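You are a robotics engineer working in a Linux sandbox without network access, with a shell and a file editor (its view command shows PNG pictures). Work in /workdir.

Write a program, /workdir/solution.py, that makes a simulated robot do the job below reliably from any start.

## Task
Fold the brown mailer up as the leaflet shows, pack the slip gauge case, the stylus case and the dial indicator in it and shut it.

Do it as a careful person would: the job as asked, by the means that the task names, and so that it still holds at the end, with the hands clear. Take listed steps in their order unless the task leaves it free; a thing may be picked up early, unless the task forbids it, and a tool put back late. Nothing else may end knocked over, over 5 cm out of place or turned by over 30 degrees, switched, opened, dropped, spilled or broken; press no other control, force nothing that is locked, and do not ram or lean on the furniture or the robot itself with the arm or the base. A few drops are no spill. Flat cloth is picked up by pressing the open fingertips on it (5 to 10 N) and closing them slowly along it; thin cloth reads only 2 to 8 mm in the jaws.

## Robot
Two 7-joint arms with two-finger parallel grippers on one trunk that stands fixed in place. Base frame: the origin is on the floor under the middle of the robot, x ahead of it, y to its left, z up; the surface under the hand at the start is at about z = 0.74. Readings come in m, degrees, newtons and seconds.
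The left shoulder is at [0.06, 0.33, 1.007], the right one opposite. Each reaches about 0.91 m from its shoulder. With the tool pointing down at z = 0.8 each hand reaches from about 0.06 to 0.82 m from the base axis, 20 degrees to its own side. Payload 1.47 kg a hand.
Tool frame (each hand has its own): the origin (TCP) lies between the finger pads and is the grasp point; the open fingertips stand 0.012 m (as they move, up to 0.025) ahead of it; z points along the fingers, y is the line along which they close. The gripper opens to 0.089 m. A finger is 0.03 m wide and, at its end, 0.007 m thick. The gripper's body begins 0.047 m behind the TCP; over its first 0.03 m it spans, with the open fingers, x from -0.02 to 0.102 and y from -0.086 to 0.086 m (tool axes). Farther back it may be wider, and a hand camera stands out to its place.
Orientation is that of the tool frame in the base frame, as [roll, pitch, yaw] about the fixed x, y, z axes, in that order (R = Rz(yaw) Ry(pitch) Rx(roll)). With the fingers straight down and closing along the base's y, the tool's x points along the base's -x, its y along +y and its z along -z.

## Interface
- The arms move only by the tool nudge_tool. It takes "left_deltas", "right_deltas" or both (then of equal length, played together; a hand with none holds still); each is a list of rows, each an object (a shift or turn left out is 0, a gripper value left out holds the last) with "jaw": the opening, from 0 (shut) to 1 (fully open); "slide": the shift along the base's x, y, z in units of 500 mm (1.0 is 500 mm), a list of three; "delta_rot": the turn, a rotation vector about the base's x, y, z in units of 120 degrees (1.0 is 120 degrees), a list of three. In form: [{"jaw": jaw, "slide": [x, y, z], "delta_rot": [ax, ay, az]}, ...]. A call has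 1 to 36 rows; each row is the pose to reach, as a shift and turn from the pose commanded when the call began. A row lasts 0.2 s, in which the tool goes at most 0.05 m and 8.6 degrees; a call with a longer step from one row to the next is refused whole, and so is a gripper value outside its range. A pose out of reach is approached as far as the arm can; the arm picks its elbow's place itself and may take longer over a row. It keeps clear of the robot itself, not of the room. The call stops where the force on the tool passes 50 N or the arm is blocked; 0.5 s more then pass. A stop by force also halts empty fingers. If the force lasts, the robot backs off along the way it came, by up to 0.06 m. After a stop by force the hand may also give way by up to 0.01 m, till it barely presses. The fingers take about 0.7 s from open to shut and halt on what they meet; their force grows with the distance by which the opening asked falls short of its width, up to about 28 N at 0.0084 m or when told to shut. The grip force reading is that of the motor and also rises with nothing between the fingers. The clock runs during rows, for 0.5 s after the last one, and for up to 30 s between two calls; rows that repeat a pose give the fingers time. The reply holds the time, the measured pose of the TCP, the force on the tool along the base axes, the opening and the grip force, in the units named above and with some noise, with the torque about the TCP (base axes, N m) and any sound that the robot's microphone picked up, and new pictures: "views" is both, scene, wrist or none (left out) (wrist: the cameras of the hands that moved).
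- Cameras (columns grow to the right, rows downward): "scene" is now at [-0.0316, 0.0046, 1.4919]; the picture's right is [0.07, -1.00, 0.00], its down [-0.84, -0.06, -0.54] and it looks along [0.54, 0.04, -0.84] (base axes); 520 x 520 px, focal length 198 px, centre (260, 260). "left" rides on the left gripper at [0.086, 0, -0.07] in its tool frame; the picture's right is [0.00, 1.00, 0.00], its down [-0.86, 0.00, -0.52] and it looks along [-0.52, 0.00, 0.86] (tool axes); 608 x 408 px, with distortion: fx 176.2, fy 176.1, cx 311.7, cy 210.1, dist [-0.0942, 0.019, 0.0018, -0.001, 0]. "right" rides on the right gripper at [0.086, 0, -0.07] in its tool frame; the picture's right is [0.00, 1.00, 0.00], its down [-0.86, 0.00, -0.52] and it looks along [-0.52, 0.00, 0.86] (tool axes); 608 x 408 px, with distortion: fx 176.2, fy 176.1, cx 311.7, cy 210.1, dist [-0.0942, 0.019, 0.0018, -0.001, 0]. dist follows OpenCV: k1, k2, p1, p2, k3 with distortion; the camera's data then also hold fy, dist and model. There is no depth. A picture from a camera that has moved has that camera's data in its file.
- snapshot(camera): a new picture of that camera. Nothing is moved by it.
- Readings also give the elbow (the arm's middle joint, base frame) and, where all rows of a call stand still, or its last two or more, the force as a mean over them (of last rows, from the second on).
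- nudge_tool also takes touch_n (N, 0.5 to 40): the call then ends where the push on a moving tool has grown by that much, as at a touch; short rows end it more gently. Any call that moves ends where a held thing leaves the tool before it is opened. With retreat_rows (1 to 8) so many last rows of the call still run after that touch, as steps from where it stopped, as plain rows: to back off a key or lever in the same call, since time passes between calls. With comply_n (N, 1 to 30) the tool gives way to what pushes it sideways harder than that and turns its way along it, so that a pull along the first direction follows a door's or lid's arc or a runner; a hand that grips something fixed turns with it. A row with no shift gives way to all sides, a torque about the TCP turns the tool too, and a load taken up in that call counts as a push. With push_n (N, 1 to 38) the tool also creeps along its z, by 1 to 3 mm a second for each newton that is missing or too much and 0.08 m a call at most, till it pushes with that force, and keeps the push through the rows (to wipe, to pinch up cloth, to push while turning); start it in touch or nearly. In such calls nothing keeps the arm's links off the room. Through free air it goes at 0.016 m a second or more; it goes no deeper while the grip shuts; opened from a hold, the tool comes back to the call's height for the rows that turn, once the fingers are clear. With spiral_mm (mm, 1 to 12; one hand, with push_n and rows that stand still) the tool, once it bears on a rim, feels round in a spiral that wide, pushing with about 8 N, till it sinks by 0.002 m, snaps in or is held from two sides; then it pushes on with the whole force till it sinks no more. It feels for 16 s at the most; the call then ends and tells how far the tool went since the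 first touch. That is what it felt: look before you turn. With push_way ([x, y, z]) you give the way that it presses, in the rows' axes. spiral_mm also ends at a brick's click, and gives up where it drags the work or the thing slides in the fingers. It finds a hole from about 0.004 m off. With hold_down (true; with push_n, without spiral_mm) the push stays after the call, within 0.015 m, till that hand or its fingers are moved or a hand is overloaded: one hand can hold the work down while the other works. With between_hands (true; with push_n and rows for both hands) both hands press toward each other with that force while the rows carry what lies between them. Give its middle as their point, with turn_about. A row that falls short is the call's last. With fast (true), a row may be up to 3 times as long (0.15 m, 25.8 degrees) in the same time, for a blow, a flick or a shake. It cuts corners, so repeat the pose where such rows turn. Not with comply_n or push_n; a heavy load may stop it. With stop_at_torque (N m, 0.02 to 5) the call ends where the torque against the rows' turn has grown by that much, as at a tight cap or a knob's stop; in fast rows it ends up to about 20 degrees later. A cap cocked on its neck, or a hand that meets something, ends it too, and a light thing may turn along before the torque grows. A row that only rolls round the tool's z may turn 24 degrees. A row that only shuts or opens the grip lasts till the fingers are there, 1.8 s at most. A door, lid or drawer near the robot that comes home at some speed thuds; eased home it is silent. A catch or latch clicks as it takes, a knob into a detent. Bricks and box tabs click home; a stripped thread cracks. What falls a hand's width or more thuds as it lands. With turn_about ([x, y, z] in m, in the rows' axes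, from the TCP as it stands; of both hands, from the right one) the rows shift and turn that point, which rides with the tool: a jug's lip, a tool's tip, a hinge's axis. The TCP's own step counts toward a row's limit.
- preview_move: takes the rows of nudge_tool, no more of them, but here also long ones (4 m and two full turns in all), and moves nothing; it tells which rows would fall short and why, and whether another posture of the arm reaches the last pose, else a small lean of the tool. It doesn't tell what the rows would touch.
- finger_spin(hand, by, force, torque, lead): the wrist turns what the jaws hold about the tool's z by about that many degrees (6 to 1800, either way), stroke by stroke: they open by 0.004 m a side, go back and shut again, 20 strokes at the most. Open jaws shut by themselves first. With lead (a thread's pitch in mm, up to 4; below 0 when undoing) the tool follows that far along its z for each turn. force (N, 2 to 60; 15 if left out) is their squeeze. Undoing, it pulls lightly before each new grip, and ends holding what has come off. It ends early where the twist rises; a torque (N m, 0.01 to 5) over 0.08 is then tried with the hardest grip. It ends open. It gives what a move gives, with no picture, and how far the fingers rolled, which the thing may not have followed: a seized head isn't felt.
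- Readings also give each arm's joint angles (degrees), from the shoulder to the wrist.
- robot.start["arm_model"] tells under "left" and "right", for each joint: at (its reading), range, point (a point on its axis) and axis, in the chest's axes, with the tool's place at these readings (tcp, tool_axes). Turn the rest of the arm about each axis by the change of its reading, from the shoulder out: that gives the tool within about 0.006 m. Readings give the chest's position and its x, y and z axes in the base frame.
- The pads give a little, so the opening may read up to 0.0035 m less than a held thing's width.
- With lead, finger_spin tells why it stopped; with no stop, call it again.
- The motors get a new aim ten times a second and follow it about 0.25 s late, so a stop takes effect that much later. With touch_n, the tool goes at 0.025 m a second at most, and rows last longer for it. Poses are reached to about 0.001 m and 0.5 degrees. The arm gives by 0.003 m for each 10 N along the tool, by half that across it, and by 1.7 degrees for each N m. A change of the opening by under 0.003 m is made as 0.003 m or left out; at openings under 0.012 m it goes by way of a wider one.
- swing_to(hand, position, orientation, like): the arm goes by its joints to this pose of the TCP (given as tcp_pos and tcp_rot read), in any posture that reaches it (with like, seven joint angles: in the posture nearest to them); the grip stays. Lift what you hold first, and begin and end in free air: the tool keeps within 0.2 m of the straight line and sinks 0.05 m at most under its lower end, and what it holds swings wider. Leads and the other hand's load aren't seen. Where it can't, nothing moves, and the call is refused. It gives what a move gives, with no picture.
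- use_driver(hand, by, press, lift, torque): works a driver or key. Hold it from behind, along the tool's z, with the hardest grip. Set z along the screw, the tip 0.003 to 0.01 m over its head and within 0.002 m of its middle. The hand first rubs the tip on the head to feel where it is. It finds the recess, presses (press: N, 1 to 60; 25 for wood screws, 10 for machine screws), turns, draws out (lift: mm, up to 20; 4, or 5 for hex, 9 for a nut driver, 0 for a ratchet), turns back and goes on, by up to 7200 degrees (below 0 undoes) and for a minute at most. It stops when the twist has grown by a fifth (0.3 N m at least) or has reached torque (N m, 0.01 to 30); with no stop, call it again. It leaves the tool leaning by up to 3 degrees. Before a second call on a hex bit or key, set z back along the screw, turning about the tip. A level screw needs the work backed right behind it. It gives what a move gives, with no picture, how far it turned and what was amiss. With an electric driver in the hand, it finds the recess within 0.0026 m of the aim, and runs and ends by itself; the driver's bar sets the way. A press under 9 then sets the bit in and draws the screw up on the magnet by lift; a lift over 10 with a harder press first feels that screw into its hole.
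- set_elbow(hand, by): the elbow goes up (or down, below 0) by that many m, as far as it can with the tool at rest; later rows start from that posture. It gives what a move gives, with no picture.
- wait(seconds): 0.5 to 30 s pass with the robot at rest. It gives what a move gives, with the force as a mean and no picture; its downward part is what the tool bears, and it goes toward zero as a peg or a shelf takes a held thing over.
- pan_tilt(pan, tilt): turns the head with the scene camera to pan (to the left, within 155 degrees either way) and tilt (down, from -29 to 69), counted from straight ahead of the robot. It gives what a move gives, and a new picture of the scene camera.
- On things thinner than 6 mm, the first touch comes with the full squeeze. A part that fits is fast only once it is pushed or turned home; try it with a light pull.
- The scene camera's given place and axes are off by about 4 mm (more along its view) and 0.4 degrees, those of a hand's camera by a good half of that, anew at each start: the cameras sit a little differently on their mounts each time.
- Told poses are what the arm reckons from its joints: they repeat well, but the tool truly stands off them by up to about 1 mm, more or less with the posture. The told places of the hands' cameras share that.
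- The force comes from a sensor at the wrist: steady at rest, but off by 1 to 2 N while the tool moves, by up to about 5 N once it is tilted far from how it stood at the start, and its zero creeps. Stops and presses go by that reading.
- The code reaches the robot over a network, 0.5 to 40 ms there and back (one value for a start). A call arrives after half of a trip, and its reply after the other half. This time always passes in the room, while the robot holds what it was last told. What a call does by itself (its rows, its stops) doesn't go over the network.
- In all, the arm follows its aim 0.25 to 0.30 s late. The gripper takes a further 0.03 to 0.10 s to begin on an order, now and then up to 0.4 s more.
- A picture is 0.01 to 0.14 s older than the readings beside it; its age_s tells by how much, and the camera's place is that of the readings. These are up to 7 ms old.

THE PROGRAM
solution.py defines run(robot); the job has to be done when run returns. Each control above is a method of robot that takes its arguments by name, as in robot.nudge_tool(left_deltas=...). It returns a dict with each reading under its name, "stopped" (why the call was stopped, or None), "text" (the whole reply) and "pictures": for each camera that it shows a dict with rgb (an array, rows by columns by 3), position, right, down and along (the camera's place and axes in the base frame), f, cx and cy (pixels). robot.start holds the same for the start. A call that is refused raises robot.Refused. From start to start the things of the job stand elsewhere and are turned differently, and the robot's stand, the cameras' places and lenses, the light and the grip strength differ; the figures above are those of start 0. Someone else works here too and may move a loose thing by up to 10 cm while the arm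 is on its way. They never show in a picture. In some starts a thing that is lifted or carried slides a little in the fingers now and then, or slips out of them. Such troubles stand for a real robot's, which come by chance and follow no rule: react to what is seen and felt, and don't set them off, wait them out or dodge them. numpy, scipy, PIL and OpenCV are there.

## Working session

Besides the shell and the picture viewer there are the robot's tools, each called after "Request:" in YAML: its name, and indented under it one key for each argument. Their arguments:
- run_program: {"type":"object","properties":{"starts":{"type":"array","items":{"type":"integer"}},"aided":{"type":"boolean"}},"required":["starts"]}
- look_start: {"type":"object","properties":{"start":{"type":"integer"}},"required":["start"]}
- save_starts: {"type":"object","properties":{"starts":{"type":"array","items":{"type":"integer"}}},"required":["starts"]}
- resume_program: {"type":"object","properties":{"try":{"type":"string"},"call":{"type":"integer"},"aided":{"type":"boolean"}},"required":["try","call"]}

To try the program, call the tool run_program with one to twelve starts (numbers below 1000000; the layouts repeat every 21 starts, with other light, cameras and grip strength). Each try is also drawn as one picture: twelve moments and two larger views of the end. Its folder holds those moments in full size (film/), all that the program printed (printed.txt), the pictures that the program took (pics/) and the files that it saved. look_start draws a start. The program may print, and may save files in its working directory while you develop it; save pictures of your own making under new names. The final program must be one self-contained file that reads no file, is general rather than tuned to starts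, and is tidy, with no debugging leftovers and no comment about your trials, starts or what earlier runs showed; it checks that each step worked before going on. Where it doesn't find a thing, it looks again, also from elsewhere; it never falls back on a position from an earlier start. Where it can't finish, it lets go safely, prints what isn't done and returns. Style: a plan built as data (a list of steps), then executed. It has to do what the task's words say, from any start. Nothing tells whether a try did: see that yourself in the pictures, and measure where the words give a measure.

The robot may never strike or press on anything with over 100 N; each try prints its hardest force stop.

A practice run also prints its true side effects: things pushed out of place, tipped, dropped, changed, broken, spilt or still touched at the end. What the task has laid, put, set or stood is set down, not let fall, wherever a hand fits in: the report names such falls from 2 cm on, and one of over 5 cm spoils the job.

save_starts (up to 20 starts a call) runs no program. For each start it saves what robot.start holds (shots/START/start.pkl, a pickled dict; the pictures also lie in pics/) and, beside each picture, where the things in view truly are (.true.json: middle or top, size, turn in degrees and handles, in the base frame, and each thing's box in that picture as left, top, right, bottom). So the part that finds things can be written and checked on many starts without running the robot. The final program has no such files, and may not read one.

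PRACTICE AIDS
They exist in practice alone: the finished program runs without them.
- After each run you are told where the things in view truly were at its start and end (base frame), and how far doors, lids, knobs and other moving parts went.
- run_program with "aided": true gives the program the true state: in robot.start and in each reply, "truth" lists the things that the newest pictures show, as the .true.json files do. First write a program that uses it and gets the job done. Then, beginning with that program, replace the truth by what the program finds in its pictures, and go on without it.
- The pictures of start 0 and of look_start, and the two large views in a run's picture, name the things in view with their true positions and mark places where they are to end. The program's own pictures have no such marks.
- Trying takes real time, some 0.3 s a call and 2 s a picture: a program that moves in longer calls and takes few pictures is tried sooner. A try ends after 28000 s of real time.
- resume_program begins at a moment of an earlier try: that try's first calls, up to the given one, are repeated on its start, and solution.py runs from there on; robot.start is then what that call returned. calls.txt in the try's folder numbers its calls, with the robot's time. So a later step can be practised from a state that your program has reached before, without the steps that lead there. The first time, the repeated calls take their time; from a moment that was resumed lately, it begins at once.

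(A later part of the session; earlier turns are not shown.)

Request:
run_program:
  starts: [21,22,27,34,38,31,13,46]
  aided: true

```text
start 21: the program ran to its end; ended at 326 s after 181 calls; force stops 0; side effects: none; picture: runs/046_start21/film.png
truly, at the start (base frame, m): brown mailer middle [0.456, -0.012, 0.741], turned -80.0 degrees; slip gauge case middle [0.395, -0.264, 0.749], turned -12.0 degrees; brown mailer inside top [0.46, -0.012, 0.743], turned -80.0 degrees; stylus case middle [0.587, -0.245, 0.748], turned 27.0 degrees; dial indicator middle [0.487, 0.352, 0.748], turned 144.0 degrees; brown mailer left wall top middle [0.426, 0.152, 0.741], turned to 0.0 degrees (shut 90.0, open 0.0); brown mailer left outer wall middle [0.432, 0.117, 0.741], turned to 0.0 degrees (shut 90.0, open 0.0); brown mailer left inner wall middle [0.42, 0.187, 0.741], turned to 0.0 degrees (shut 90.0, open 0.0); brown mailer left back ear middle [0.525, 0.125, 0.741], turned to 0.0 degrees (shut 90.0, open 0.0); brown mailer left front ear middle [0.343, 0.092, 0.741], turned to -0.0 degrees (shut 90.0, open 0.0); brown mailer right front ear middle [0.386, -0.149, 0.741], turned to -0.0 degrees (shut 90.0, open 0.0); brown mailer right wall top middle [0.485, -0.176, 0.741], turned to 0.0 degrees (shut 90.0, open 0.0); brown mailer right outer wall middle [0.479, -0.141, 0.741], turned to 0.0 degrees (shut 90.0, open 0.0); brown mailer right inner wall middle [0.492, -0.211, 0.741], turned to 0.0 degrees (shut 90.0, open 0.0); brown mailer back wall middle [0.548, 0.005, 0.741], turned to -0.0 degrees (shut 90.0, open 0.0); brown mailer left lid wing middle [0.62, 0.131, 0.741], turned to 0.0 degrees (shut 90.0, open 0.0)
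truly, at the end (base frame, m): brown mailer middle [0.494, -0.008, 0.741], turned -90.0 degrees; slip gauge case middle [0.41, -0.471, 0.749], turned -55.0 degrees; brown mailer inside top [0.498, -0.008, 0.743], turned -90.0 degrees; stylus case middle [0.576, -0.471, 0.748], turned 125.0 degrees; brown mailer left lid wing middle [0.589, 0.104, 0.863], turned to -1.4 degrees (shut 90.0, open 0.0); brown mailer tuck flap middle [0.613, -0.007, 0.947], turned to -0.9 degrees (shut 90.0, open 0.0); brown mailer lid middle [0.589, -0.008, 0.862], turned to -0.8 degrees (shut 90.0, open 0.0); brown mailer right lid wing middle [0.575, -0.114, 0.867], turned to 38.5 degrees (shut 90.0, open 0.0); brown mailer left front ear middle [0.445, 0.087, 0.781], turned to 90.0 degrees (shut 90.0, open 0.0); brown mailer right front ear middle [0.446, -0.102, 0.781], turned to 93.6 degrees (shut 90.0, open 0.0); brown mailer left back ear middle [0.536, 0.087, 0.779], turned to 90.1 degrees (shut 90.0, open 0.0); brown mailer right back ear middle [0.537, -0.101, 0.779], turned to 93.3 degrees (shut 90.0, open 0.0); brown mailer left outer wall middle [0.493, 0.123, 0.742], turned to 0.3 degrees (shut 90.0, open 0.0); brown mailer back wall middle [0.564, -0.008, 0.773], turned to 75.0 degrees (shut 90.0, open 0.0); brown mailer front wall middle [0.42, -0.008, 0.771], turned to 67.3 degrees (shut 90.0, open 0.0); brown mailer right outer wall middle [0.495, -0.139, 0.742], turned to 0.4 degrees (shut 90.0, open 0.0)
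truly, parts that move: brown mailer left wall top turns from 90 (shut) to 0 (open) degrees: 0 at the start, -0.8 to 4.5 on the way, -0.6 at the end; brown mailer left outer wall turns from 90 (shut) to 0 (open) degrees: 0 at the start, -0.1 to 2.2 on the way, 0.3 at the end; brown mailer left inner wall turns from 90 (shut) to 0 (open) degrees: 0 at the start, 0 to 1 on the way, 0.5 at the end; brown mailer left back ear turns from 90 (shut) to 0 (open) degrees: 0 at the start, -1.8 to 172 on the way, 90.1 at the end; brown mailer left front ear turns from 90 (shut) to 0 (open) degrees: -0 at the start, -0.8 to 172 on the way, 90 at the end; brown mailer right front ear turns from 90 (shut) to 0 (open) degrees: -0 at the start, -0.6 to 172 on the way, 93.6 at the end; brown mailer right wall top turns from 90 (shut) to 0 (open) degrees: 0 at the start, 0 to 0.1 on the way, -0 at the end; brown mailer right outer wall turns from 90 (shut) to 0 (open) degrees: 0 at the start, -0.1 to 0.6 on the way, 0.4 at the end
Could not set the walls square: the walls do not come upright.
Not done: set the walls square; roll the right wall over its ears; click the right tabs home; take hold of the right wall; let go of the left ears; roll the left wall over its ears; click the left tabs home; let go of the right wall; bring the elbows up; pack the slip gauge case; pack the stylus case; pack the dial indicator; fold the wings in; take hold of the tuck flap; fold the tuck flap; shut the lid.

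start 22: the program ran to its end; ended at 531 s after 296 calls; force stops 0; side effects: none; picture: runs/046_start22/film.png
truly, at the start (base frame, m): brown mailer middle [0.583, -0.014, 0.741], turned -20.0 degrees; slip gauge case middle [0.483, -0.229, 0.749], turned 106.0 degrees; brown mailer inside top [0.585, -0.01, 0.743], turned -20.0 degrees; stylus case middle [0.623, -0.306, 0.748], turned 90.0 degrees; dial indicator middle [0.478, 0.34, 0.748], turned -24.0 degrees; brown mailer front wall middle [0.552, -0.102, 0.741], turned to 0.0 degrees (shut 90.0, open 0.0); brown mailer left front ear middle [0.437, -0.059, 0.741], turned to -0.0 degrees (shut 90.0, open 0.0); brown mailer right front ear middle [0.667, -0.142, 0.741], turned to -0.0 degrees (shut 90.0, open 0.0); brown mailer left inner wall middle [0.393, 0.055, 0.741], turned to 0.0 degrees (shut 90.0, open 0.0); brown mailer left wall top middle [0.427, 0.043, 0.741], turned to 0.0 degrees (shut 90.0, open 0.0); brown mailer left outer wall middle [0.46, 0.031, 0.741], turned to 0.0 degrees (shut 90.0, open 0.0); brown mailer left back ear middle [0.5, 0.115, 0.741], turned to 0.0 degrees (shut 90.0, open 0.0); brown mailer right outer wall middle [0.707, -0.058, 0.741], turned to 0.0 degrees (shut 90.0, open 0.0); brown mailer left lid wing middle [0.543, 0.2, 0.741], turned to 0.0 degrees (shut 90.0, open 0.0); brown mailer right wall top middle [0.74, -0.07, 0.741], turned to 0.0 degrees (shut 90.0, open 0.0); brown mailer back wall middle [0.616, 0.075, 0.741], turned to -0.0 degrees (shut 90.0, open 0.0)
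truly, at the end (base frame, m): brown mailer left wall top middle [0.496, 0.085, 0.806], turned to 90.9 degrees (shut 90.0, open 0.0); brown mailer right wall top middle [0.495, -0.105, 0.806], turned to 92.3 degrees (shut 90.0, open 0.0); brown mailer left lid wing middle [0.497, 0.077, 0.78], turned to 89.1 degrees (shut 90.0, open 0.0); brown mailer left outer wall middle [0.496, 0.089, 0.774], turned to 89.6 degrees (shut 90.0, open 0.0); brown mailer left inner wall middle [0.496, 0.081, 0.774], turned to 88.5 degrees (shut 90.0, open 0.0); brown mailer lid middle [0.496, -0.01, 0.804], turned to 91.0 degrees (shut 90.0, open 0.0); brown mailer right outer wall middle [0.495, -0.108, 0.774], turned to 89.6 degrees (shut 90.0, open 0.0); brown mailer right lid wing middle [0.496, -0.097, 0.78], turned to 89.1 degrees (shut 90.0, open 0.0); brown mailer right inner wall middle [0.495, -0.101, 0.774], turned to 87.1 degrees (shut 90.0, open 0.0); brown mailer front wall middle [0.434, -0.01, 0.774], turned to 89.2 degrees (shut 90.0, open 0.0); brown mailer tuck flap middle [0.437, -0.01, 0.773], turned to 88.6 degrees (shut 90.0, open 0.0); brown mailer back wall middle [0.557, -0.01, 0.774], turned to 91.2 degrees (shut 90.0, open 0.0)
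truly, parts that move: brown mailer front wall turns from 90 (shut) to 0 (open) degrees: 0 at the start, 0 to 134.3 on the way, 89.2 at the end; brown mailer left front ear turns from 90 (shut) to 0 (open) degrees: -0 at the start, -0.6 to 172 on the way, 89.5 at the end; brown mailer right front ear turns from 90 (shut) to 0 (open) degrees: -0 at the start, -0.3 to 172 on the way, 89.5 at the end; brown mailer left inner wall turns from 90 (shut) to 0 (open) degrees: 0 at the start, 0 to 109.1 on the way, 88.5 at the end; brown mailer left wall top turns from 90 (shut) to 0 (open) degrees: 0 at the start, -0.7 to 98.7 on the way, 90.9 at the end; brown mailer left outer wall turns from 90 (shut) to 0 (open) degrees: 0 at the start, -0.3 to 90.4 on the way, 89.6 at the end; brown mailer left back ear turns from 90 (shut) to 0 (open) degrees: 0 at the start, -6.1 to 172 on the way, 89.5 at the end; brown mailer right outer wall turns from 90 (shut) to 0 (open) degrees: 0 at the start, 0 to 90.4 on the way, 89.6 at the end
The mailer is folded, packed and shut.

start 27: the program ran to its end; ended at 491 s after 272 calls; force stops 0; side effects: none; picture: runs/046_start27/film.png
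truly, at the start (base frame, m): brown mailer middle [0.475, -0.025, 0.741], turned -41.0 degrees; slip gauge case middle [0.553, -0.343, 0.749], turned 88.0 degrees; brown mailer inside top [0.478, -0.022, 0.743], turned -41.0 degrees; stylus case middle [0.404, -0.259, 0.748], turned 49.0 degrees; dial indicator middle [0.562, 0.285, 0.748], turned 18.0 degrees; brown mailer left back ear middle [0.443, 0.125, 0.741], turned to 0.0 degrees (shut 90.0, open 0.0); brown mailer left outer wall middle [0.376, 0.06, 0.741], turned to 0.0 degrees (shut 90.0, open 0.0); brown mailer left lid wing middle [0.513, 0.189, 0.741], turned to 0.0 degrees (shut 90.0, open 0.0); brown mailer left wall top middle [0.349, 0.084, 0.741], turned to 0.0 degrees (shut 90.0, open 0.0); brown mailer back wall middle [0.537, 0.046, 0.741], turned to -0.0 degrees (shut 90.0, open 0.0); brown mailer left inner wall middle [0.322, 0.107, 0.741], turned to 0.0 degrees (shut 90.0, open 0.0); brown mailer lid middle [0.597, 0.116, 0.741], turned to -0.0 degrees (shut 90.0, open 0.0); brown mailer left front ear middle [0.322, -0.015, 0.741], turned to -0.0 degrees (shut 90.0, open 0.0); brown mailer right front ear middle [0.507, -0.176, 0.741], turned to -0.0 degrees (shut 90.0, open 0.0); brown mailer front wall middle [0.414, -0.096, 0.741], turned to 0.0 degrees (shut 90.0, open 0.0); brown mailer tuck flap middle [0.655, 0.183, 0.741], turned to -0.0 degrees (shut 90.0, open 0.0)
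truly, at the end (base frame, m): brown mailer left wall top middle [0.498, 0.085, 0.806], turned to 91.5 degrees (shut 90.0, open 0.0); brown mailer right wall top middle [0.494, -0.105, 0.806], turned to 91.7 degrees (shut 90.0, open 0.0); brown mailer left lid wing middle [0.498, 0.077, 0.78], turned to 89.1 degrees (shut 90.0, open 0.0); brown mailer left outer wall middle [0.498, 0.088, 0.774], turned to 89.6 degrees (shut 90.0, open 0.0); brown mailer left inner wall middle [0.498, 0.081, 0.774], turned to 87.9 degrees (shut 90.0, open 0.0); brown mailer lid middle [0.496, -0.01, 0.804], turned to 91.0 degrees (shut 90.0, open 0.0); brown mailer right outer wall middle [0.494, -0.109, 0.774], turned to 89.6 degrees (shut 90.0, open 0.0); brown mailer right lid wing middle [0.494, -0.097, 0.78], turned to 89.1 degrees (shut 90.0, open 0.0); brown mailer right inner wall middle [0.494, -0.101, 0.774], turned to 87.6 degrees (shut 90.0, open 0.0); brown mailer front wall middle [0.434, -0.009, 0.774], turned to 89.2 degrees (shut 90.0, open 0.0); brown mailer tuck flap middle [0.437, -0.009, 0.773], turned to 88.6 degrees (shut 90.0, open 0.0); brown mailer back wall middle [0.557, -0.011, 0.774], turned to 91.2 degrees (shut 90.0, open 0.0)
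truly, parts that move: brown mailer left back ear turns from 90 (shut) to 0 (open) degrees: 0 at the start, -6.3 to 172 on the way, 89.5 at the end; brown mailer left outer wall turns from 90 (shut) to 0 (open) degrees: 0 at the start, -0.3 to 90.4 on the way, 89.6 at the end; brown mailer left lid wing turns from 90 (shut) to 0 (open) degrees: 0 at the start, -4.8 to 90.9 on the way, 89.1 at the end; brown mailer left wall top turns from 90 (shut) to 0 (open) degrees: 0 at the start, -0.7 to 98.7 on the way, 91.5 at the end; brown mailer back wall turns from 90 (shut) to 0 (open) degrees: -0 at the start, -0.6 to 91.2 on the way, 91.2 at the end; brown mailer left inner wall turns from 90 (shut) to 0 (open) degrees: 0 at the start, 0 to 109.3 on the way, 87.9 at the end; brown mailer lid turns from 90 (shut) to 0 (open) degrees: -0 at the start, -2.6 to 91 on the way, 91 at the end; brown mailer left front ear turns from 90 (shut) to 0 (open) degrees: -0 at the start, -0.6 to 172 on the way, 89.5 at the end
The mailer is folded, packed and shut.

start 34: the program ran to its end; ended at 176 s after 113 calls; force stops 0; side effects: gauge mailer right dust is still touched; picture: runs/046_start34/film.png
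truly, at the start (base frame, m): brown mailer middle [0.443, -0.08, 0.741], turned -112.0 degrees; slip gauge case middle [0.448, -0.427, 0.749], turned 70.0 degrees; brown mailer inside top [0.447, -0.081, 0.743], turned -112.0 degrees; stylus case middle [0.651, -0.335, 0.748], turned 172.0 degrees; dial indicator middle [0.432, 0.229, 0.748], turned -171.0 degrees; brown mailer left outer wall middle [0.493, 0.042, 0.741], turned to 0.0 degrees (shut 90.0, open 0.0); brown mailer left wall top middle [0.506, 0.075, 0.741], turned to 0.0 degrees (shut 90.0, open 0.0); brown mailer left front ear middle [0.404, 0.069, 0.741], turned to -0.0 degrees (shut 90.0, open 0.0); brown mailer left inner wall middle [0.52, 0.107, 0.741], turned to 0.0 degrees (shut 90.0, open 0.0); brown mailer left back ear middle [0.576, -0.001, 0.741], turned to 0.0 degrees (shut 90.0, open 0.0); brown mailer front wall middle [0.357, -0.044, 0.741], turned to 0.0 degrees (shut 90.0, open 0.0); brown mailer right inner wall middle [0.367, -0.267, 0.741], turned to 0.0 degrees (shut 90.0, open 0.0); brown mailer back wall middle [0.531, -0.115, 0.741], turned to -0.0 degrees (shut 90.0, open 0.0); brown mailer right back ear middle [0.483, -0.228, 0.741], turned to 0.0 degrees (shut 90.0, open 0.0); brown mailer right lid wing middle [0.575, -0.253, 0.741], turned to 0.0 degrees (shut 90.0, open 0.0); brown mailer right wall top middle [0.38, -0.234, 0.741], turned to 0.0 degrees (shut 90.0, open 0.0)
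truly, at the end (base frame, m): brown mailer middle [0.467, -0.049, 0.779], turned -84.0 degrees; slip gauge case middle [0.454, -0.519, 0.749], turned 125.0 degrees; brown mailer inside top [0.47, -0.048, 0.782], turned -84.0 degrees; stylus case middle [0.635, -0.519, 0.748], turned -55.0 degrees; dial indicator middle [0.464, 0.403, 0.748], turned 146.0 degrees; brown mailer right lid wing middle [0.627, -0.143, 0.893], turned to 1.8 degrees (shut 90.0, open 0.0); brown mailer back wall middle [0.542, -0.041, 0.835], turned to 1.2 degrees (shut 90.0, open 0.0); brown mailer right back ear middle [0.554, -0.162, 0.835], turned to 0.3 degrees (shut 90.0, open 0.0); brown mailer front wall middle [0.39, -0.057, 0.759], turned to 66.3 degrees (shut 90.0, open 0.0); brown mailer lid middle [0.615, -0.033, 0.891], turned to 0.1 degrees (shut 90.0, open 0.0); brown mailer left back ear middle [0.528, 0.081, 0.834], turned to 1.3 degrees (shut 90.0, open 0.0); brown mailer tuck flap middle [0.685, -0.025, 0.945], turned to 0.0 degrees (shut 90.0, open 0.0); brown mailer left outer wall middle [0.454, 0.082, 0.779], turned to 0.9 degrees (shut 90.0, open 0.0); brown mailer left front ear middle [0.378, 0.065, 0.757], turned to -1.5 degrees (shut 90.0, open 0.0); brown mailer left wall top middle [0.449, 0.117, 0.779], turned to 1.0 degrees (shut 90.0, open 0.0); brown mailer left lid wing middle [0.604, 0.078, 0.892], turned to 0.9 degrees (shut 90.0, open 0.0)
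truly, parts that move: brown mailer left outer wall turns from 90 (shut) to 0 (open) degrees: 0 at the start, 0 to 2.1 on the way, 0.9 at the end; brown mailer left wall top turns from 90 (shut) to 0 (open) degrees: 0 at the start, 0 to 4.5 on the way, 1 at the end; brown mailer left front ear turns from 90 (shut) to 0 (open) degrees: -0 at the start, -1.5 to -0 on the way, -1.5 at the end; brown mailer left inner wall turns from 90 (shut) to 0 (open) degrees: 0 at the start, 0 to 1 on the way, 1 at the end; brown mailer left back ear turns from 90 (shut) to 0 (open) degrees: 0 at the start, 0 to 1.4 on the way, 1.3 at the end; brown mailer front wall turns from 90 (shut) to 0 (open) degrees: 0 at the start, 0 to 135 on the way, 66.3 at the end; brown mailer right inner wall turns from 90 (shut) to 0 (open) degrees: 0 at the start, 0 to 0 on the way, -0 at the end; brown mailer back wall turns from 90 (shut) to 0 (open) degrees: -0 at the start, -0.5 to 1.2 on the way, 1.2 at the end
Could not fold the back wall up: the left hand fell short by 30 mm and 8 degrees.
Not done: fold the back wall up; fold the right ears in; let go of the front wall; fold the left ears in; set the walls square; roll the right wall over its ears; click the right tabs home; take hold of the right wall; let go of the left ears; roll the left wall over its ears; click the left tabs home; let go of the right wall; bring the elbows up; pack the slip gauge case; pack the stylus case; pack the dial indicator; fold the wings in; take hold of the tuck flap; fold the tuck flap; shut the lid.
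Could not take the hands away: the left hand fell short by 35 mm and 0 degrees.

start 38: the program ran to its end; ended at 574 s after 324 calls; force stops 0; side effects: none; picture: runs/046_start38/film.png
truly, at the start (base frame, m): brown mailer middle [0.558, -0.029, 0.741], turned -78.0 degrees; slip gauge case middle [0.476, -0.322, 0.749], turned 85.0 degrees; brown mailer inside top [0.562, -0.028, 0.743], turned -78.0 degrees; stylus case middle [0.712, -0.361, 0.748], turned -52.0 degrees; dial indicator middle [0.614, 0.32, 0.748], turned 42.0 degrees; brown mailer left inner wall middle [0.516, 0.169, 0.741], turned to 0.0 degrees (shut 90.0, open 0.0); brown mailer left wall top middle [0.523, 0.135, 0.741], turned to 0.0 degrees (shut 90.0, open 0.0); brown mailer left back ear middle [0.623, 0.111, 0.741], turned to 0.0 degrees (shut 90.0, open 0.0); brown mailer left outer wall middle [0.531, 0.1, 0.741], turned to 0.0 degrees (shut 90.0, open 0.0); brown mailer left lid wing middle [0.718, 0.119, 0.741], turned to 0.0 degrees (shut 90.0, open 0.0); brown mailer left front ear middle [0.442, 0.072, 0.741], turned to -0.0 degrees (shut 90.0, open 0.0); brown mailer back wall middle [0.65, -0.009, 0.741], turned to -0.0 degrees (shut 90.0, open 0.0); brown mailer lid middle [0.74, 0.011, 0.741], turned to -0.0 degrees (shut 90.0, open 0.0); brown mailer right front ear middle [0.493, -0.168, 0.741], turned to -0.0 degrees (shut 90.0, open 0.0); brown mailer front wall middle [0.466, -0.048, 0.741], turned to 0.0 degrees (shut 90.0, open 0.0); brown mailer tuck flap middle [0.827, 0.029, 0.741], turned to -0.0 degrees (shut 90.0, open 0.0)
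truly, at the end (base frame, m): brown mailer left wall top middle [0.491, 0.083, 0.806], turned to 90.4 degrees (shut 90.0, open 0.0); brown mailer right wall top middle [0.486, -0.107, 0.806], turned to 92.7 degrees (shut 90.0, open 0.0); brown mailer left lid wing middle [0.491, 0.076, 0.78], turned to 89.1 degrees (shut 90.0, open 0.0); brown mailer left outer wall middle [0.491, 0.087, 0.774], turned to 89.6 degrees (shut 90.0, open 0.0); brown mailer left inner wall middle [0.491, 0.08, 0.774], turned to 89.0 degrees (shut 90.0, open 0.0); brown mailer lid middle [0.488, -0.012, 0.804], turned to 91.0 degrees (shut 90.0, open 0.0); brown mailer right outer wall middle [0.486, -0.11, 0.774], turned to 89.6 degrees (shut 90.0, open 0.0); brown mailer right lid wing middle [0.486, -0.099, 0.78], turned to 88.5 degrees (shut 90.0, open 0.0); brown mailer right inner wall middle [0.486, -0.103, 0.774], turned to 87.3 degrees (shut 90.0, open 0.0); brown mailer front wall middle [0.426, -0.01, 0.774], turned to 89.2 degrees (shut 90.0, open 0.0); brown mailer tuck flap middle [0.429, -0.01, 0.773], turned to 88.6 degrees (shut 90.0, open 0.0); brown mailer back wall middle [0.549, -0.013, 0.774], turned to 91.2 degrees (shut 90.0, open 0.0)
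truly, parts that move: brown mailer left inner wall turns from 90 (shut) to 0 (open) degrees: 0 at the start, 0 to 109.7 on the way, 89 at the end; brown mailer left wall top turns from 90 (shut) to 0 (open) degrees: 0 at the start, -0.9 to 99.1 on the way, 90.4 at the end; brown mailer left back ear turns from 90 (shut) to 0 (open) degrees: 0 at the start, -5.9 to 172 on the way, 89.5 at the end; brown mailer left outer wall turns from 90 (shut) to 0 (open) degrees: 0 at the start, -0.2 to 90.4 on the way, 89.6 at the end; brown mailer left lid wing turns from 90 (shut) to 0 (open) degrees: 0 at the start, -4.8 to 90.4 on the way, 89.1 at the end; brown mailer left front ear turns from 90 (shut) to 0 (open) degrees: -0 at the start, -2.5 to 172 on the way, 89.5 at the end; brown mailer back wall turns from 90 (shut) to 0 (open) degrees: -0 at the start, -0.5 to 91.2 on the way, 91.2 at the end; brown mailer lid turns from 90 (shut) to 0 (open) degrees: -0 at the start, -2.6 to 91 on the way, 91 at the end
The mailer is folded, packed and shut.

start 31: the program ran to its end; ended at 520 s after 286 calls; force stops 0; side effects: none; picture: runs/046_start31/film.png
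truly, at the start (base frame, m): brown mailer middle [0.538, 0.05, 0.741], turned -105.0 degrees; slip gauge case middle [0.395, -0.307, 0.749], turned 161.0 degrees; brown mailer inside top [0.542, 0.049, 0.743], turned -105.0 degrees; stylus case middle [0.561, -0.338, 0.748], turned 43.0 degrees; dial indicator middle [0.404, 0.35, 0.748], turned 21.0 degrees; brown mailer right inner wall middle [0.485, -0.145, 0.741], turned to 0.0 degrees (shut 90.0, open 0.0); brown mailer right wall top middle [0.494, -0.111, 0.741], turned to 0.0 degrees (shut 90.0, open 0.0); brown mailer right outer wall middle [0.504, -0.076, 0.741], turned to 0.0 degrees (shut 90.0, open 0.0); brown mailer right back ear middle [0.595, -0.092, 0.741], turned to 0.0 degrees (shut 90.0, open 0.0); brown mailer right front ear middle [0.416, -0.044, 0.741], turned to -0.0 degrees (shut 90.0, open 0.0); brown mailer front wall middle [0.447, 0.075, 0.741], turned to 0.0 degrees (shut 90.0, open 0.0); brown mailer left front ear middle [0.48, 0.193, 0.741], turned to -0.0 degrees (shut 90.0, open 0.0); brown mailer left outer wall middle [0.572, 0.177, 0.741], turned to 0.0 degrees (shut 90.0, open 0.0); brown mailer right lid wing middle [0.69, -0.106, 0.741], turned to 0.0 degrees (shut 90.0, open 0.0); brown mailer left wall top middle [0.581, 0.211, 0.741], turned to 0.0 degrees (shut 90.0, open 0.0); brown mailer left inner wall middle [0.59, 0.246, 0.741], turned to 0.0 degrees (shut 90.0, open 0.0)
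truly, at the end (base frame, m): brown mailer left wall top middle [0.496, 0.087, 0.806], turned to 91.3 degrees (shut 90.0, open 0.0); brown mailer right wall top middle [0.498, -0.104, 0.806], turned to 92.9 degrees (shut 90.0, open 0.0); brown mailer left lid wing middle [0.496, 0.079, 0.78], turned to 89.1 degrees (shut 90.0, open 0.0); brown mailer left outer wall middle [0.496, 0.09, 0.774], turned to 89.6 degrees (shut 90.0, open 0.0); brown mailer left inner wall middle [0.496, 0.083, 0.774], turned to 88.0 degrees (shut 90.0, open 0.0); brown mailer lid middle [0.497, -0.009, 0.804], turned to 91.0 degrees (shut 90.0, open 0.0); brown mailer right outer wall middle [0.498, -0.107, 0.774], turned to 89.6 degrees (shut 90.0, open 0.0); brown mailer right lid wing middle [0.499, -0.096, 0.78], turned to 88.9 degrees (shut 90.0, open 0.0); brown mailer right inner wall middle [0.498, -0.1, 0.774], turned to 86.7 degrees (shut 90.0, open 0.0); brown mailer front wall middle [0.435, -0.01, 0.774], turned to 89.2 degrees (shut 90.0, open 0.0); brown mailer back wall middle [0.558, -0.008, 0.774], turned to 91.2 degrees (shut 90.0, open 0.0)
truly, parts that move: brown mailer right inner wall turns from 90 (shut) to 0 (open) degrees: 0 at the start, -0.1 to 100.3 on the way, 86.7 at the end; brown mailer right wall top turns from 90 (shut) to 0 (open) degrees: 0 at the start, 0 to 98.6 on the way, 92.9 at the end; brown mailer right outer wall turns from 90 (shut) to 0 (open) degrees: 0 at the start, 0 to 90.4 on the way, 89.6 at the end; brown mailer right back ear turns from 90 (shut) to 0 (open) degrees: 0 at the start, -6.3 to 172 on the way, 89.6 at the end; brown mailer right front ear turns from 90 (shut) to 0 (open) degrees: -0 at the start, -0.7 to 172 on the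 way, 89.6 at the end; brown mailer front wall turns from 90 (shut) to 0 (open) degrees: 0 at the start, 0 to 134.6 on the way, 89.2 at the end; brown mailer left front ear turns from 90 (shut) to 0 (open) degrees: -0 at the start, -0.9 to 172 on the way, 89.5 at the end; brown mailer left outer wall turns from 90 (shut) to 0 (open) degrees: 0 at the start, -0.5 to 90.4 on the way, 89.6 at the end
The mailer is folded, packed and shut.

start 13: the program ran to its end; ended at 210 s after 140 calls; force stops 0; side effects: none; picture: runs/046_start13/film.png
truly, at the start (base frame, m): brown mailer middle [0.443, -0.08, 0.741], turned -112.0 degrees; slip gauge case middle [0.448, -0.427, 0.749], turned 70.0 degrees; brown mailer inside top [0.447, -0.081, 0.743], turned -112.0 degrees; stylus case middle [0.651, -0.335, 0.748], turned 172.0 degrees; dial indicator middle [0.432, 0.229, 0.748], turned -171.0 degrees; brown mailer left outer wall middle [0.493, 0.042, 0.741], turned to 0.0 degrees (shut 90.0, open 0.0); brown mailer left wall top middle [0.506, 0.075, 0.741], turned to 0.0 degrees (shut 90.0, open 0.0); brown mailer left front ear middle [0.404, 0.069, 0.741], turned to -0.0 degrees (shut 90.0, open 0.0); brown mailer left inner wall middle [0.52, 0.107, 0.741], turned to 0.0 degrees (shut 90.0, open 0.0); brown mailer left back ear middle [0.576, -0.001, 0.741], turned to 0.0 degrees (shut 90.0, open 0.0); brown mailer front wall middle [0.357, -0.044, 0.741], turned to 0.0 degrees (shut 90.0, open 0.0); brown mailer back wall middle [0.531, -0.115, 0.741], turned to -0.0 degrees (shut 90.0, open 0.0); brown mailer left lid wing middle [0.659, -0.047, 0.741], turned to 0.0 degrees (shut 90.0, open 0.0); brown mailer right inner wall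 middle [0.367, -0.267, 0.741], turned to 0.0 degrees (shut 90.0, open 0.0); brown mailer right back ear middle [0.483, -0.228, 0.741], turned to 0.0 degrees (shut 90.0, open 0.0); brown mailer right lid wing middle [0.575, -0.253, 0.741], turned to 0.0 degrees (shut 90.0, open 0.0)
truly, at the end (base frame, m): brown mailer middle [0.464, -0.056, 0.742], turned -95.0 degrees; slip gauge case middle [0.46, -0.52, 0.749], turned 125.0 degrees; brown mailer inside top [0.468, -0.056, 0.743], turned -95.0 degrees; stylus case middle [0.621, -0.517, 0.748], turned -55.0 degrees; dial indicator middle [0.467, 0.402, 0.748], turned 146.0 degrees; brown mailer back wall middle [0.558, -0.065, 0.742], turned to -0.0 degrees (shut 90.0, open 0.0); brown mailer left inner wall middle [0.483, 0.145, 0.742], turned to 0.0 degrees (shut 90.0, open 0.0); brown mailer right outer wall middle [0.452, -0.186, 0.742], turned to 0.0 degrees (shut 90.0, open 0.0); brown mailer front wall middle [0.371, -0.047, 0.742], turned to 0.0 degrees (shut 90.0, open 0.0); brown mailer right back ear middle [0.545, -0.186, 0.741], turned to -0.0 degrees (shut 90.0, open 0.0); brown mailer left outer wall middle [0.476, 0.075, 0.742], turned to -0.0 degrees (shut 90.0, open 0.0); brown mailer left back ear middle [0.568, 0.057, 0.742], turned to 0.0 degrees (shut 90.0, open 0.0); brown mailer left wall top middle [0.48, 0.11, 0.742], turned to 0.1 degrees (shut 90.0, open 0.0); brown mailer lid middle [0.65, -0.073, 0.742], turned to 0.0 degrees (shut 90.0, open 0.0); brown mailer right wall top middle [0.449, -0.222, 0.742], turned to 0.3 degrees (shut 90.0, open 0.0); brown mailer right front ear middle [0.361, -0.169, 0.742], turned to 0.0 degrees (shut 90.0, open 0.0)
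truly, parts that move: brown mailer left outer wall turns from 90 (shut) to 0 (open) degrees: 0 at the start, 0 to 0 on the way, -0 at the end; brown mailer left wall top turns from 90 (shut) to 0 (open) degrees: 0 at the start, 0 to 0.1 on the way, 0.1 at the end; brown mailer left front ear turns from 90 (shut) to 0 (open) degrees: -0 at the start, -0 to -0 on the way, 0 at the end; brown mailer left inner wall turns from 90 (shut) to 0 (open) degrees: 0 at the start, 0 to 0 on the way, 0 at the end; brown mailer left back ear turns from 90 (shut) to 0 (open) degrees: 0 at the start, 0 to 0 on the way, 0 at the end; brown mailer front wall turns from 90 (shut) to 0 (open) degrees: 0 at the start, 0 to 0 on the way, 0 at the end; brown mailer back wall turns from 90 (shut) to 0 (open) degrees: -0 at the start, -0 to -0 on the way, -0 at the end; brown mailer left lid wing turns from 90 (shut) to 0 (open) degrees: 0 at the start, 0 to 0 on the way, 0 at the end
Could not calibrate the hand cameras: the views of the blank do not agree.
Not done: calibrate the hand cameras; fold the front wall up; fold the back wall up; fold the right ears in; let go of the front wall; fold the left ears in; set the walls square; roll the right wall over its ears; click the right tabs home; take hold of the right wall; let go of the left ears; roll the left wall over its ears; click the left tabs home; let go of the right wall; bring the elbows up; pack the slip gauge case; pack the stylus case; pack the dial indicator; fold the wings in; take hold of the tuck flap; fold the tuck flap; shut the lid.

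start 46: the program ran to its end; ended at 574 s after 310 calls; force stops 0; side effects: none; picture: runs/046_start46/film.png
truly, at the start (base frame, m): brown mailer middle [0.517, 0.112, 0.741], turned 45.0 degrees; slip gauge case middle [0.506, -0.218, 0.749], turned 51.0 degrees; brown mailer inside top [0.514, 0.115, 0.743], turned 45.0 degrees; stylus case middle [0.638, -0.209, 0.748], turned 12.0 degrees; dial indicator middle [0.465, 0.409, 0.748], turned 56.0 degrees; brown mailer back wall middle [0.45, 0.178, 0.741], turned to -0.0 degrees (shut 90.0, open 0.0); brown mailer lid middle [0.384, 0.243, 0.741], turned to -0.0 degrees (shut 90.0, open 0.0); brown mailer left back ear middle [0.365, 0.09, 0.741], turned to 0.0 degrees (shut 90.0, open 0.0); brown mailer left lid wing middle [0.305, 0.164, 0.741], turned to 0.0 degrees (shut 90.0, open 0.0); brown mailer right back ear middle [0.537, 0.265, 0.741], turned to 0.0 degrees (shut 90.0, open 0.0); brown mailer right lid wing middle [0.461, 0.323, 0.741], turned to 0.0 degrees (shut 90.0, open 0.0); brown mailer tuck flap middle [0.321, 0.305, 0.741], turned to -0.0 degrees (shut 90.0, open 0.0); brown mailer left outer wall middle [0.425, 0.019, 0.741], turned to 0.0 degrees (shut 90.0, open 0.0); brown mailer left front ear middle [0.497, -0.04, 0.741], turned to -0.0 degrees (shut 90.0, open 0.0); brown mailer left inner wall middle [0.375, -0.032, 0.741], turned to 0.0 degrees (shut 90.0, open 0.0); brown mailer right outer wall middle [0.609, 0.206, 0.741], turned to 0.0 degrees (shut 90.0, open 0.0)
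truly, at the end (base frame, m): brown mailer left wall top middle [0.499, 0.082, 0.806], turned to 91.7 degrees (shut 90.0, open 0.0); brown mailer right wall top middle [0.499, -0.108, 0.806], turned to 90.4 degrees (shut 90.0, open 0.0); brown mailer left lid wing middle [0.499, 0.074, 0.78], turned to 89.1 degrees (shut 90.0, open 0.0); brown mailer left outer wall middle [0.499, 0.086, 0.774], turned to 89.6 degrees (shut 90.0, open 0.0); brown mailer left inner wall middle [0.499, 0.078, 0.774], turned to 87.7 degrees (shut 90.0, open 0.0); brown mailer lid middle [0.499, -0.013, 0.804], turned to 91.0 degrees (shut 90.0, open 0.0); brown mailer right outer wall middle [0.499, -0.111, 0.774], turned to 89.6 degrees (shut 90.0, open 0.0); brown mailer right lid wing middle [0.499, -0.101, 0.78], turned to 88.3 degrees (shut 90.0, open 0.0); brown mailer right inner wall middle [0.499, -0.105, 0.774], turned to 89.7 degrees (shut 90.0, open 0.0); brown mailer front wall middle [0.437, -0.013, 0.774], turned to 89.2 degrees (shut 90.0, open 0.0); brown mailer back wall middle [0.56, -0.013, 0.774], turned to 91.2 degrees (shut 90.0, open 0.0)
truly, parts that move: brown mailer back wall turns from 90 (shut) to 0 (open) degrees: -0 at the start, -0.6 to 91.2 on the way, 91.2 at the end; brown mailer lid turns from 90 (shut) to 0 (open) degrees: -0 at the start, -2.2 to 91 on the way, 91 at the end; brown mailer left back ear turns from 90 (shut) to 0 (open) degrees: 0 at the start, -6.6 to 172 on the way, 89.5 at the end; brown mailer left lid wing turns from 90 (shut) to 0 (open) degrees: 0 at the start, -4.8 to 93.1 on the way, 89.1 at the end; brown mailer right back ear turns from 90 (shut) to 0 (open) degrees: 0 at the start, -6.6 to 172 on the way, 89.5 at the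 end; brown mailer right lid wing turns from 90 (shut) to 0 (open) degrees: 0 at the start, -5.2 to 88.9 on the way, 88.3 at the end; brown mailer tuck flap turns from 90 (shut) to 0 (open) degrees: -0 at the start, -1.2 to 119.9 on the way, 88.6 at the end; brown mailer left outer wall turns from 90 (shut) to 0 (open) degrees: 0 at the start, -0.5 to 90.4 on the way, 89.6 at the end
The mailer is folded, packed and shut.
```

```bash
cd /workdir; python3 dev/sum.py 046 | grep -v mounts | cut -c1-170
```

```text
## 046_start13
0 site [475. -60. -90.] 324 0
2 <run_path>.Trouble: the views of the blank do not agree
2 failed t207 L(-291,-40,199)F(0,0,-0)w88 R(10,30,170)F(0,0,0)w88 B(0,-2,2;-0)  
2 END real 275
moves ppppppsp walls  errs -0.0,-3.5 0.3,-1.8 0.4,-1.8
## 046_start21
0 site [495. -10. -90.] 312 0
4 hold t167 L(-30,-9,5)F(-3,-3,21)w0 R(100,204,16)F(0,0,-1)w0 B(-8,1,1;3) bw=10 lid=5 rlw=13 
4   fit 6 [489.   -1.4 -88.5  71.9   3.1] [0.3 0.5 0.1 1.5 4.7] 518 118
8 <run_path>.Trouble: the walls do not come upright
8 failed t322 L(-95,3,13)F(0,1,2)w3 R(145,-59,180)F(0,0,-0)w89 B(-1,-0,1;-0) bw=82 lid=-1 rlw=38 
8 END real 567
moves ppps walls [88.0, 81.6] errs -1.2,1.5 0.2,0.9 -0.5,0.5 -0.0,1.3 -0.1,1.0 -0.4,1.0 -0.0,2.5 -0.5,0.5 -0.6,-0.1
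## 046_start22
0 site [495. -10. -90.] 356 0
17   packed slip gauge case (array([61.,  4., 12.]), -90, 0)
18   packed stylus case (array([23.,  2., 11.]), -89, 0)
19 STOP stopped in row 7 (left hand): the held thing left the tool; the commanded pose is now the measured one
19   packed dial indicator (array([-34.,   9.,  11.]), -85, 0)
20 pinched t476 L(-107,31,144)F(-2,-0,0)w3 R(106,31,143)F(3,1,0)w3 B(-0,1,2;3) bw=90 llw=46 lid=5 rlw=53 
23 entered t520 L(-24,-22,84)F(-2,-2,4)w44 R(95,11,70)F(2,-1,14)w0 B(-1,4,1;-1) lid=67 tf=120  QLIM
23 end t531 P(492.2,-8.0,-87.9) front wall~88 back wall~87 lid~88  bw=91 fw=89 liw=88 lid=91 
23 END real 903
moves pppsss walls [87.9, 90.2] errs -0.7,1.0 0.7,-0.1 0.2,-0.1 -0.9,-0.1 0.0,0.1 -1.2,0.5 0.9,-1.6 1.4,-1.4 1.4,-1.5 -0.1,-0.3 -0.4,-0.5 0.5,-0.9
## 046_start27
0 site [495. -10. -90.] 316 0
1   astray right [-2.2  1.5 -3. ] 0.4 0.7 80.2
3   astray left [ 0.8  1.6 -2.5] 0.1 0.1 116.2
4 hold t147 L(-29,-8,4)F(-6,-4,23)w0 R(100,204,18)F(1,-6,-4)w0 B(-4,3,1;2) bw=12 lid=6 rlw=14 
4 eased t151 L(-29,-8,4)F(-6,-4,22)w0 R(101,181,75)F(1,-6,-2)w0 B(-4,3,1;2) bw=39 
4 hold t157 L(-187,-10,12)F(-6,-8,28)w0 R(101,180,74)F(1,-6,-3)w0 B(-5,-1,2;1) bw=38 
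5 backed t192 L(-35,-62,38)F(-1,0,0)w3 R(88,-46,33)F(2,-6,-2)w43 B(-1,1,2;0) bw=75 rfe=108 
17   packed slip gauge case (array([61.,  6., 12.]), -90, 0)
18   packed stylus case (array([24.,  6., 11.]), -89, 0)
19   packed dial indicator (array([-34.,  11.,  11.]), -89, 0)
20 bitten t429 L(-116,45,144)F(-2,0,-0)w23 R(116,45,144)F(1,0,-0)w23 B(-9,-1,2;1) llw=16 rlw=12 
20 pinched t437 L(-106,32,143)F(-1,1,3)w3 R(107,31,143)F(-1,-1,-1)w3 B(-3,1,2;6) llw=43 lid=4 rlw=56 
20 tilted t442 L(-88,-15,93)F(1,4,9)w4 R(85,-22,89)F(-4,-6,-3)w4 B(3,0,6;5)t2 llw=88 lid=50 rlw=94 
21 astride t454 L(-87,-18,91)F(-2,-1,7)w3 R(59,-64,158)F(1,-6,-2)w40 B(-1,-9,1;1) lid=51 
22 straddled t466 L(-25,-26,134)F(1,-0,-0)w75 R(59,-64,159)F(1,-7,-1)w3 B(0,-8,1;1) bw=91 lid=50 tf=3 
22 folded t469 L(-26,-30,110)F(-0,0,0)w61 R(59,-57,109)F(1,-6,-2)w3 B(0,-0,1;1) tf=84 
22 folded t471 L(-26,-34,123)F(0,-0,1)w76 R(59,-70,135)F(1,-6,-2)w3 B(0,-5,1;0) tf=40 
23 entered t480 L(-25,-22,85)F(-1,-2,4)w44 R(96,12,70)F(2,-5,14)w0 B(-1,-0,1;-1) lid=66 tf=124  QLIM
23 end t491 P(493.4,-10.0,-89.4) front wall~88 back wall~87 lid~89  bw=91 fw=89 
23 END real 861
moves pppss walls [86.5, 89.5] errs -2.0,0.5 -1.2,-0.5 -1.1,-1.0 -1.7,-0.5 -0.7,1.1 -1.3,-0.0 0.7,-2.3 -0.2,-2.5 -0.3,-2.0 -1.9,-2.8 -0.9,-2.0
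## 046_start31
0 site [495. -10. -90.] 312 0
1   hover stylus case [ 559. -337.   43.] None [ 639. -344.   40.] [  6.  14.  -8. 123.   7.  40. -50.]
7 pinched t245 L(-230,-60,139)F(-0,-0,-0)w0 R(35,-75,36)F(-1,0,2)w3 B(0,1,1;0) lid=3  QLIM
17   packed slip gauge case (array([60.,  4., 12.]), -90, 0)
18   packed stylus case (array([22.,  4., 11.]), -90, 0)
19   packed dial indicator (array([-35.,  10.,  11.]), -90, 0)
23 entered t509 L(-25,-22,84)F(-1,-2,4)w44 R(94,12,71)F(1,-1,15)w0 B(-1,7,1;-1) lid=67 tf=119  QLIM
23   astray left [-5.3  0.9 -6.9] 1.2 0.3 518.2
23 end t520 P(493.3,-7.1,-86.4) front wall~88 back wall~87 lid~88  bw=91 fw=89 lid=91 
23 END real 920
moves pppss walls [89.6, 89.8] errs -0.7,1.8 -0.0,-0.0 0.4,0.0 -0.4,-0.2 0.4,0.7 -1.5,-1.1 1.9,-0.5 1.2,-0.7 0.8,-0.6 -0.9,-1.0 0.4,-0.4
## 046_start34
0 site [470. -60. -90.] 316 0
1   items {'slip': array([ 453., -525.,  -58.]), 'styl': None, 'dial': array([434., 214.,  99.])}
1   items {'slip': array([ 453., -525.,  -58.]), 'styl': None, 'dial': array([457., 388.,  57.])}
1   items {'slip': array([ 453., -526.,  -58.]), 'styl': None, 'dial': array([457., 388.,  57.])}
4 <run_path>.Trouble: the left hand fell short by 30 mm and 8 degrees
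4 failed t172 L(-31,-37,89)F(0,-0,0)w0 R(100,204,18)F(0,0,0)w0 B(-6,2,12;2)t9 rlw=3  QLIM
4 END real 267
moves ppps walls  errs -0.9,-0.2 -0.9,-0.2 0.2,-0.7 -0.3,-0.6
## 046_start38
0 site [495. -10. -90.] 416 0
1   hover stylus case [ 715. -362.  -53.] None [ 655. -378.  -55.] [   5.   40.   -8.   83.   -1.   52. -128.]
1   items {'slip': array([ 477., -324.,  -95.]), 'styl': None, 'dial': array([595., 439., 237.])}
1   items {'slip': array([ 475., -475.,  -56.]), 'styl': None, 'dial': array([595., 439., 237.])}
1   astray right [-0.9  0.1 -2.8] 0.4 0.9 85.9
1   items {'slip': array([ 475., -475.,  -57.]), 'styl': None, 'dial': array([596., 439., 237.])}
2   fit 1 [484.8   1.4 -89.3] [0.8 1.1 0.2] 160 116
2   fit 5 [484.7   1.3 -89.3] [0.8 1.1 0.2] 160 107
2   fit 5 [484.7   1.1 -89.3] [0.8 1.1 0.2] 161 107
2 looked t116 P(486.1,-3.1,-88.2)  B(-0.2,-4.1,2.0;0)  
3   fit 6 [490.4  -1.8 -89.3  73. ] [0.4 0.7 0.2 1.2] 421 188
3   fit 5 [490.3  -1.6 -89.3  72.9] [0.4 0.7 0.2 1.2] 418 192
3   fit 5 [490.4  -1.8 -89.2  73. ] [0.4 0.7 0.2 1.2] 423 188
4   fit 6 [496.   -0.2 -90.8  83.1   4.1] [0.6 0.7 0.2 1.3 2.4] 301 138
4   fit 5 [496.1  -1.1 -90.8  83.8   2.7] [0.6 0.7 0.2 1.2 2.2] 274 124
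4   fit 5 [496.1  -1.1 -90.8  83.8   2.7] [0.6 0.7 0.2 1.2 2.2] 273 124
6   fit 6 [496.1  -6.1 -91.3  74.    4.6] [0.6 0.6 0.2 1.3 2.6] 316 130
6   fit 5 [500.2  -6.7 -91.1  77.7   1.1] [0.5 0.6 0.2 1.4 2.8] 348 119
6   fit 5 [500.1  -6.9 -91.1  77.7   1.1] [0.4 0.6 0.2 1.4 2.8] 346 120
6 looked t297 P(499.2,-8.9,-90.7) front wall~68 back wall~77 lid~2 B(-1.8,-4.3,1.0;1)  
17 looked t431 P(496.2,-8.6,-90.3) front wall~88 back wall~85 lid~2 B(0.4,-4.2,1.0;0) fw=89 
17   packed slip gauge case (array([60.,  2., 12.]), -90, 0)
18   packed stylus case (array([23.,  0., 11.]), 90, 0)
19   packed dial indicator (array([-34.,  13.,  11.]), -92, 0)
20 bitten t516 L(-117,44,146)F(-2,0,0)w23 R(116,45,144)F(2,1,-0)w23 B(-10,-1,1;1) llw=16 rlw=13 
20 pinched t523 L(-106,31,145)F(-1,1,3)w3 R(106,31,142)F(1,-1,0)w3 B(-3,1,1;7) llw=43 lid=5 rlw=56 
20 tilted t527 L(-86,-18,95)F(2,3,9)w4 R(86,-21,88)F(1,-3,-0)w3 B(6,2,7;4)t3 liw=89 llw=88 lid=53 rlw=96 
21 astride t537 L(-86,-20,93)F(2,1,5)w3 R(58,-64,158)F(-0,1,-1)w40 B(1,-5,1;1) liw=89 tf=-4 
22 straddled t549 L(-25,-27,134)F(-0,0,0)w75 R(58,-63,159)F(-1,1,0)w3 B(2,-5,1;1) liw=89 lid=51 
23 entered t563 L(-25,-22,85)F(0,-1,4)w44 R(94,12,72)F(1,1,15)w0 B(1,1,1;-1) lwt=90 lid=66 tf=124  QLIM
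23   fit 6 [484.6  -9.7 -88.5  90.9] [1.3 1.1 1.1 1.3] 177 40
23 end t574 P(484.6,-9.7,-88.5) front wall~88 back wall~85 lid~91  bw=91 fw=89 liw=89 lwt=90 
23 END real 976
moves ppps walls [87.2, 87.3] errs 1.1,-2.5 -0.2,-4.1 -1.2,-2.9 0.1,-0.7 -0.3,-0.2 -0.9,-0.0 -2.2,-2.3 -1.8,-4.3 -1.5,4.0 -0.2,-3.2 0.4,-4.2 -0.2,-4.0 -2.3,2.7 -1.0,0.9
## 046_start46
0 site [495. -10. -90.] 316 0
1   hover slip gauge case [ 505. -218.   51.] None [ 505. -158.   50.] [ 12.   8.   1. 133.   4.  37. -40.]
1   items {'slip': array([ 514., -472.,  -55.]), 'styl': None, 'dial': array([487., 442., 237.])}
1   items {'slip': array([ 514., -472.,  -55.]), 'styl': None, 'dial': array([487., 443., 237.])}
1   astray right [-2.1  0.5 -2. ] 0.3 0.4 143.8
1   items {'slip': array([ 513., -471.,  -55.]), 'styl': None, 'dial': array([487., 443., 237.])}
7 pinched t300 L(-230,-60,140)F(-0,0,1)w0 R(36,-74,36)F(0,1,-0)w3 B(0,2,2;0) bw=75 lid=4  QLIM
17   packed slip gauge case (array([61.,  3., 12.]), -90, 0)
18   packed stylus case (array([21.,  5., 11.]), -90, 0)
19   packed dial indicator (array([-34.,   7.,  11.]), -88, 0)
23 entered t563 L(-26,-21,85)F(0,-3,4)w44 R(94,12,71)F(-0,1,15)w0 B(-0,6,1;-1) lid=67 riw=90 rwt=90 tf=118  QLIM
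23 end t574 P(495.6,-11.3,-88.8) front wall~88 back wall~86 lid~89  bw=91 fw=89 riw=90 rwt=90 
23 END real 1001
moves pppssssss walls [87.3, 90.2] errs -3.2,0.8 -0.4,0.4 0.6,-0.1 -1.6,1.1 0.4,2.7 2.5,1.3 -2.2,-0.1 -1.3,-0.6 -2.5,0.5 2.1,-0.2 -2.1,-0.2
```

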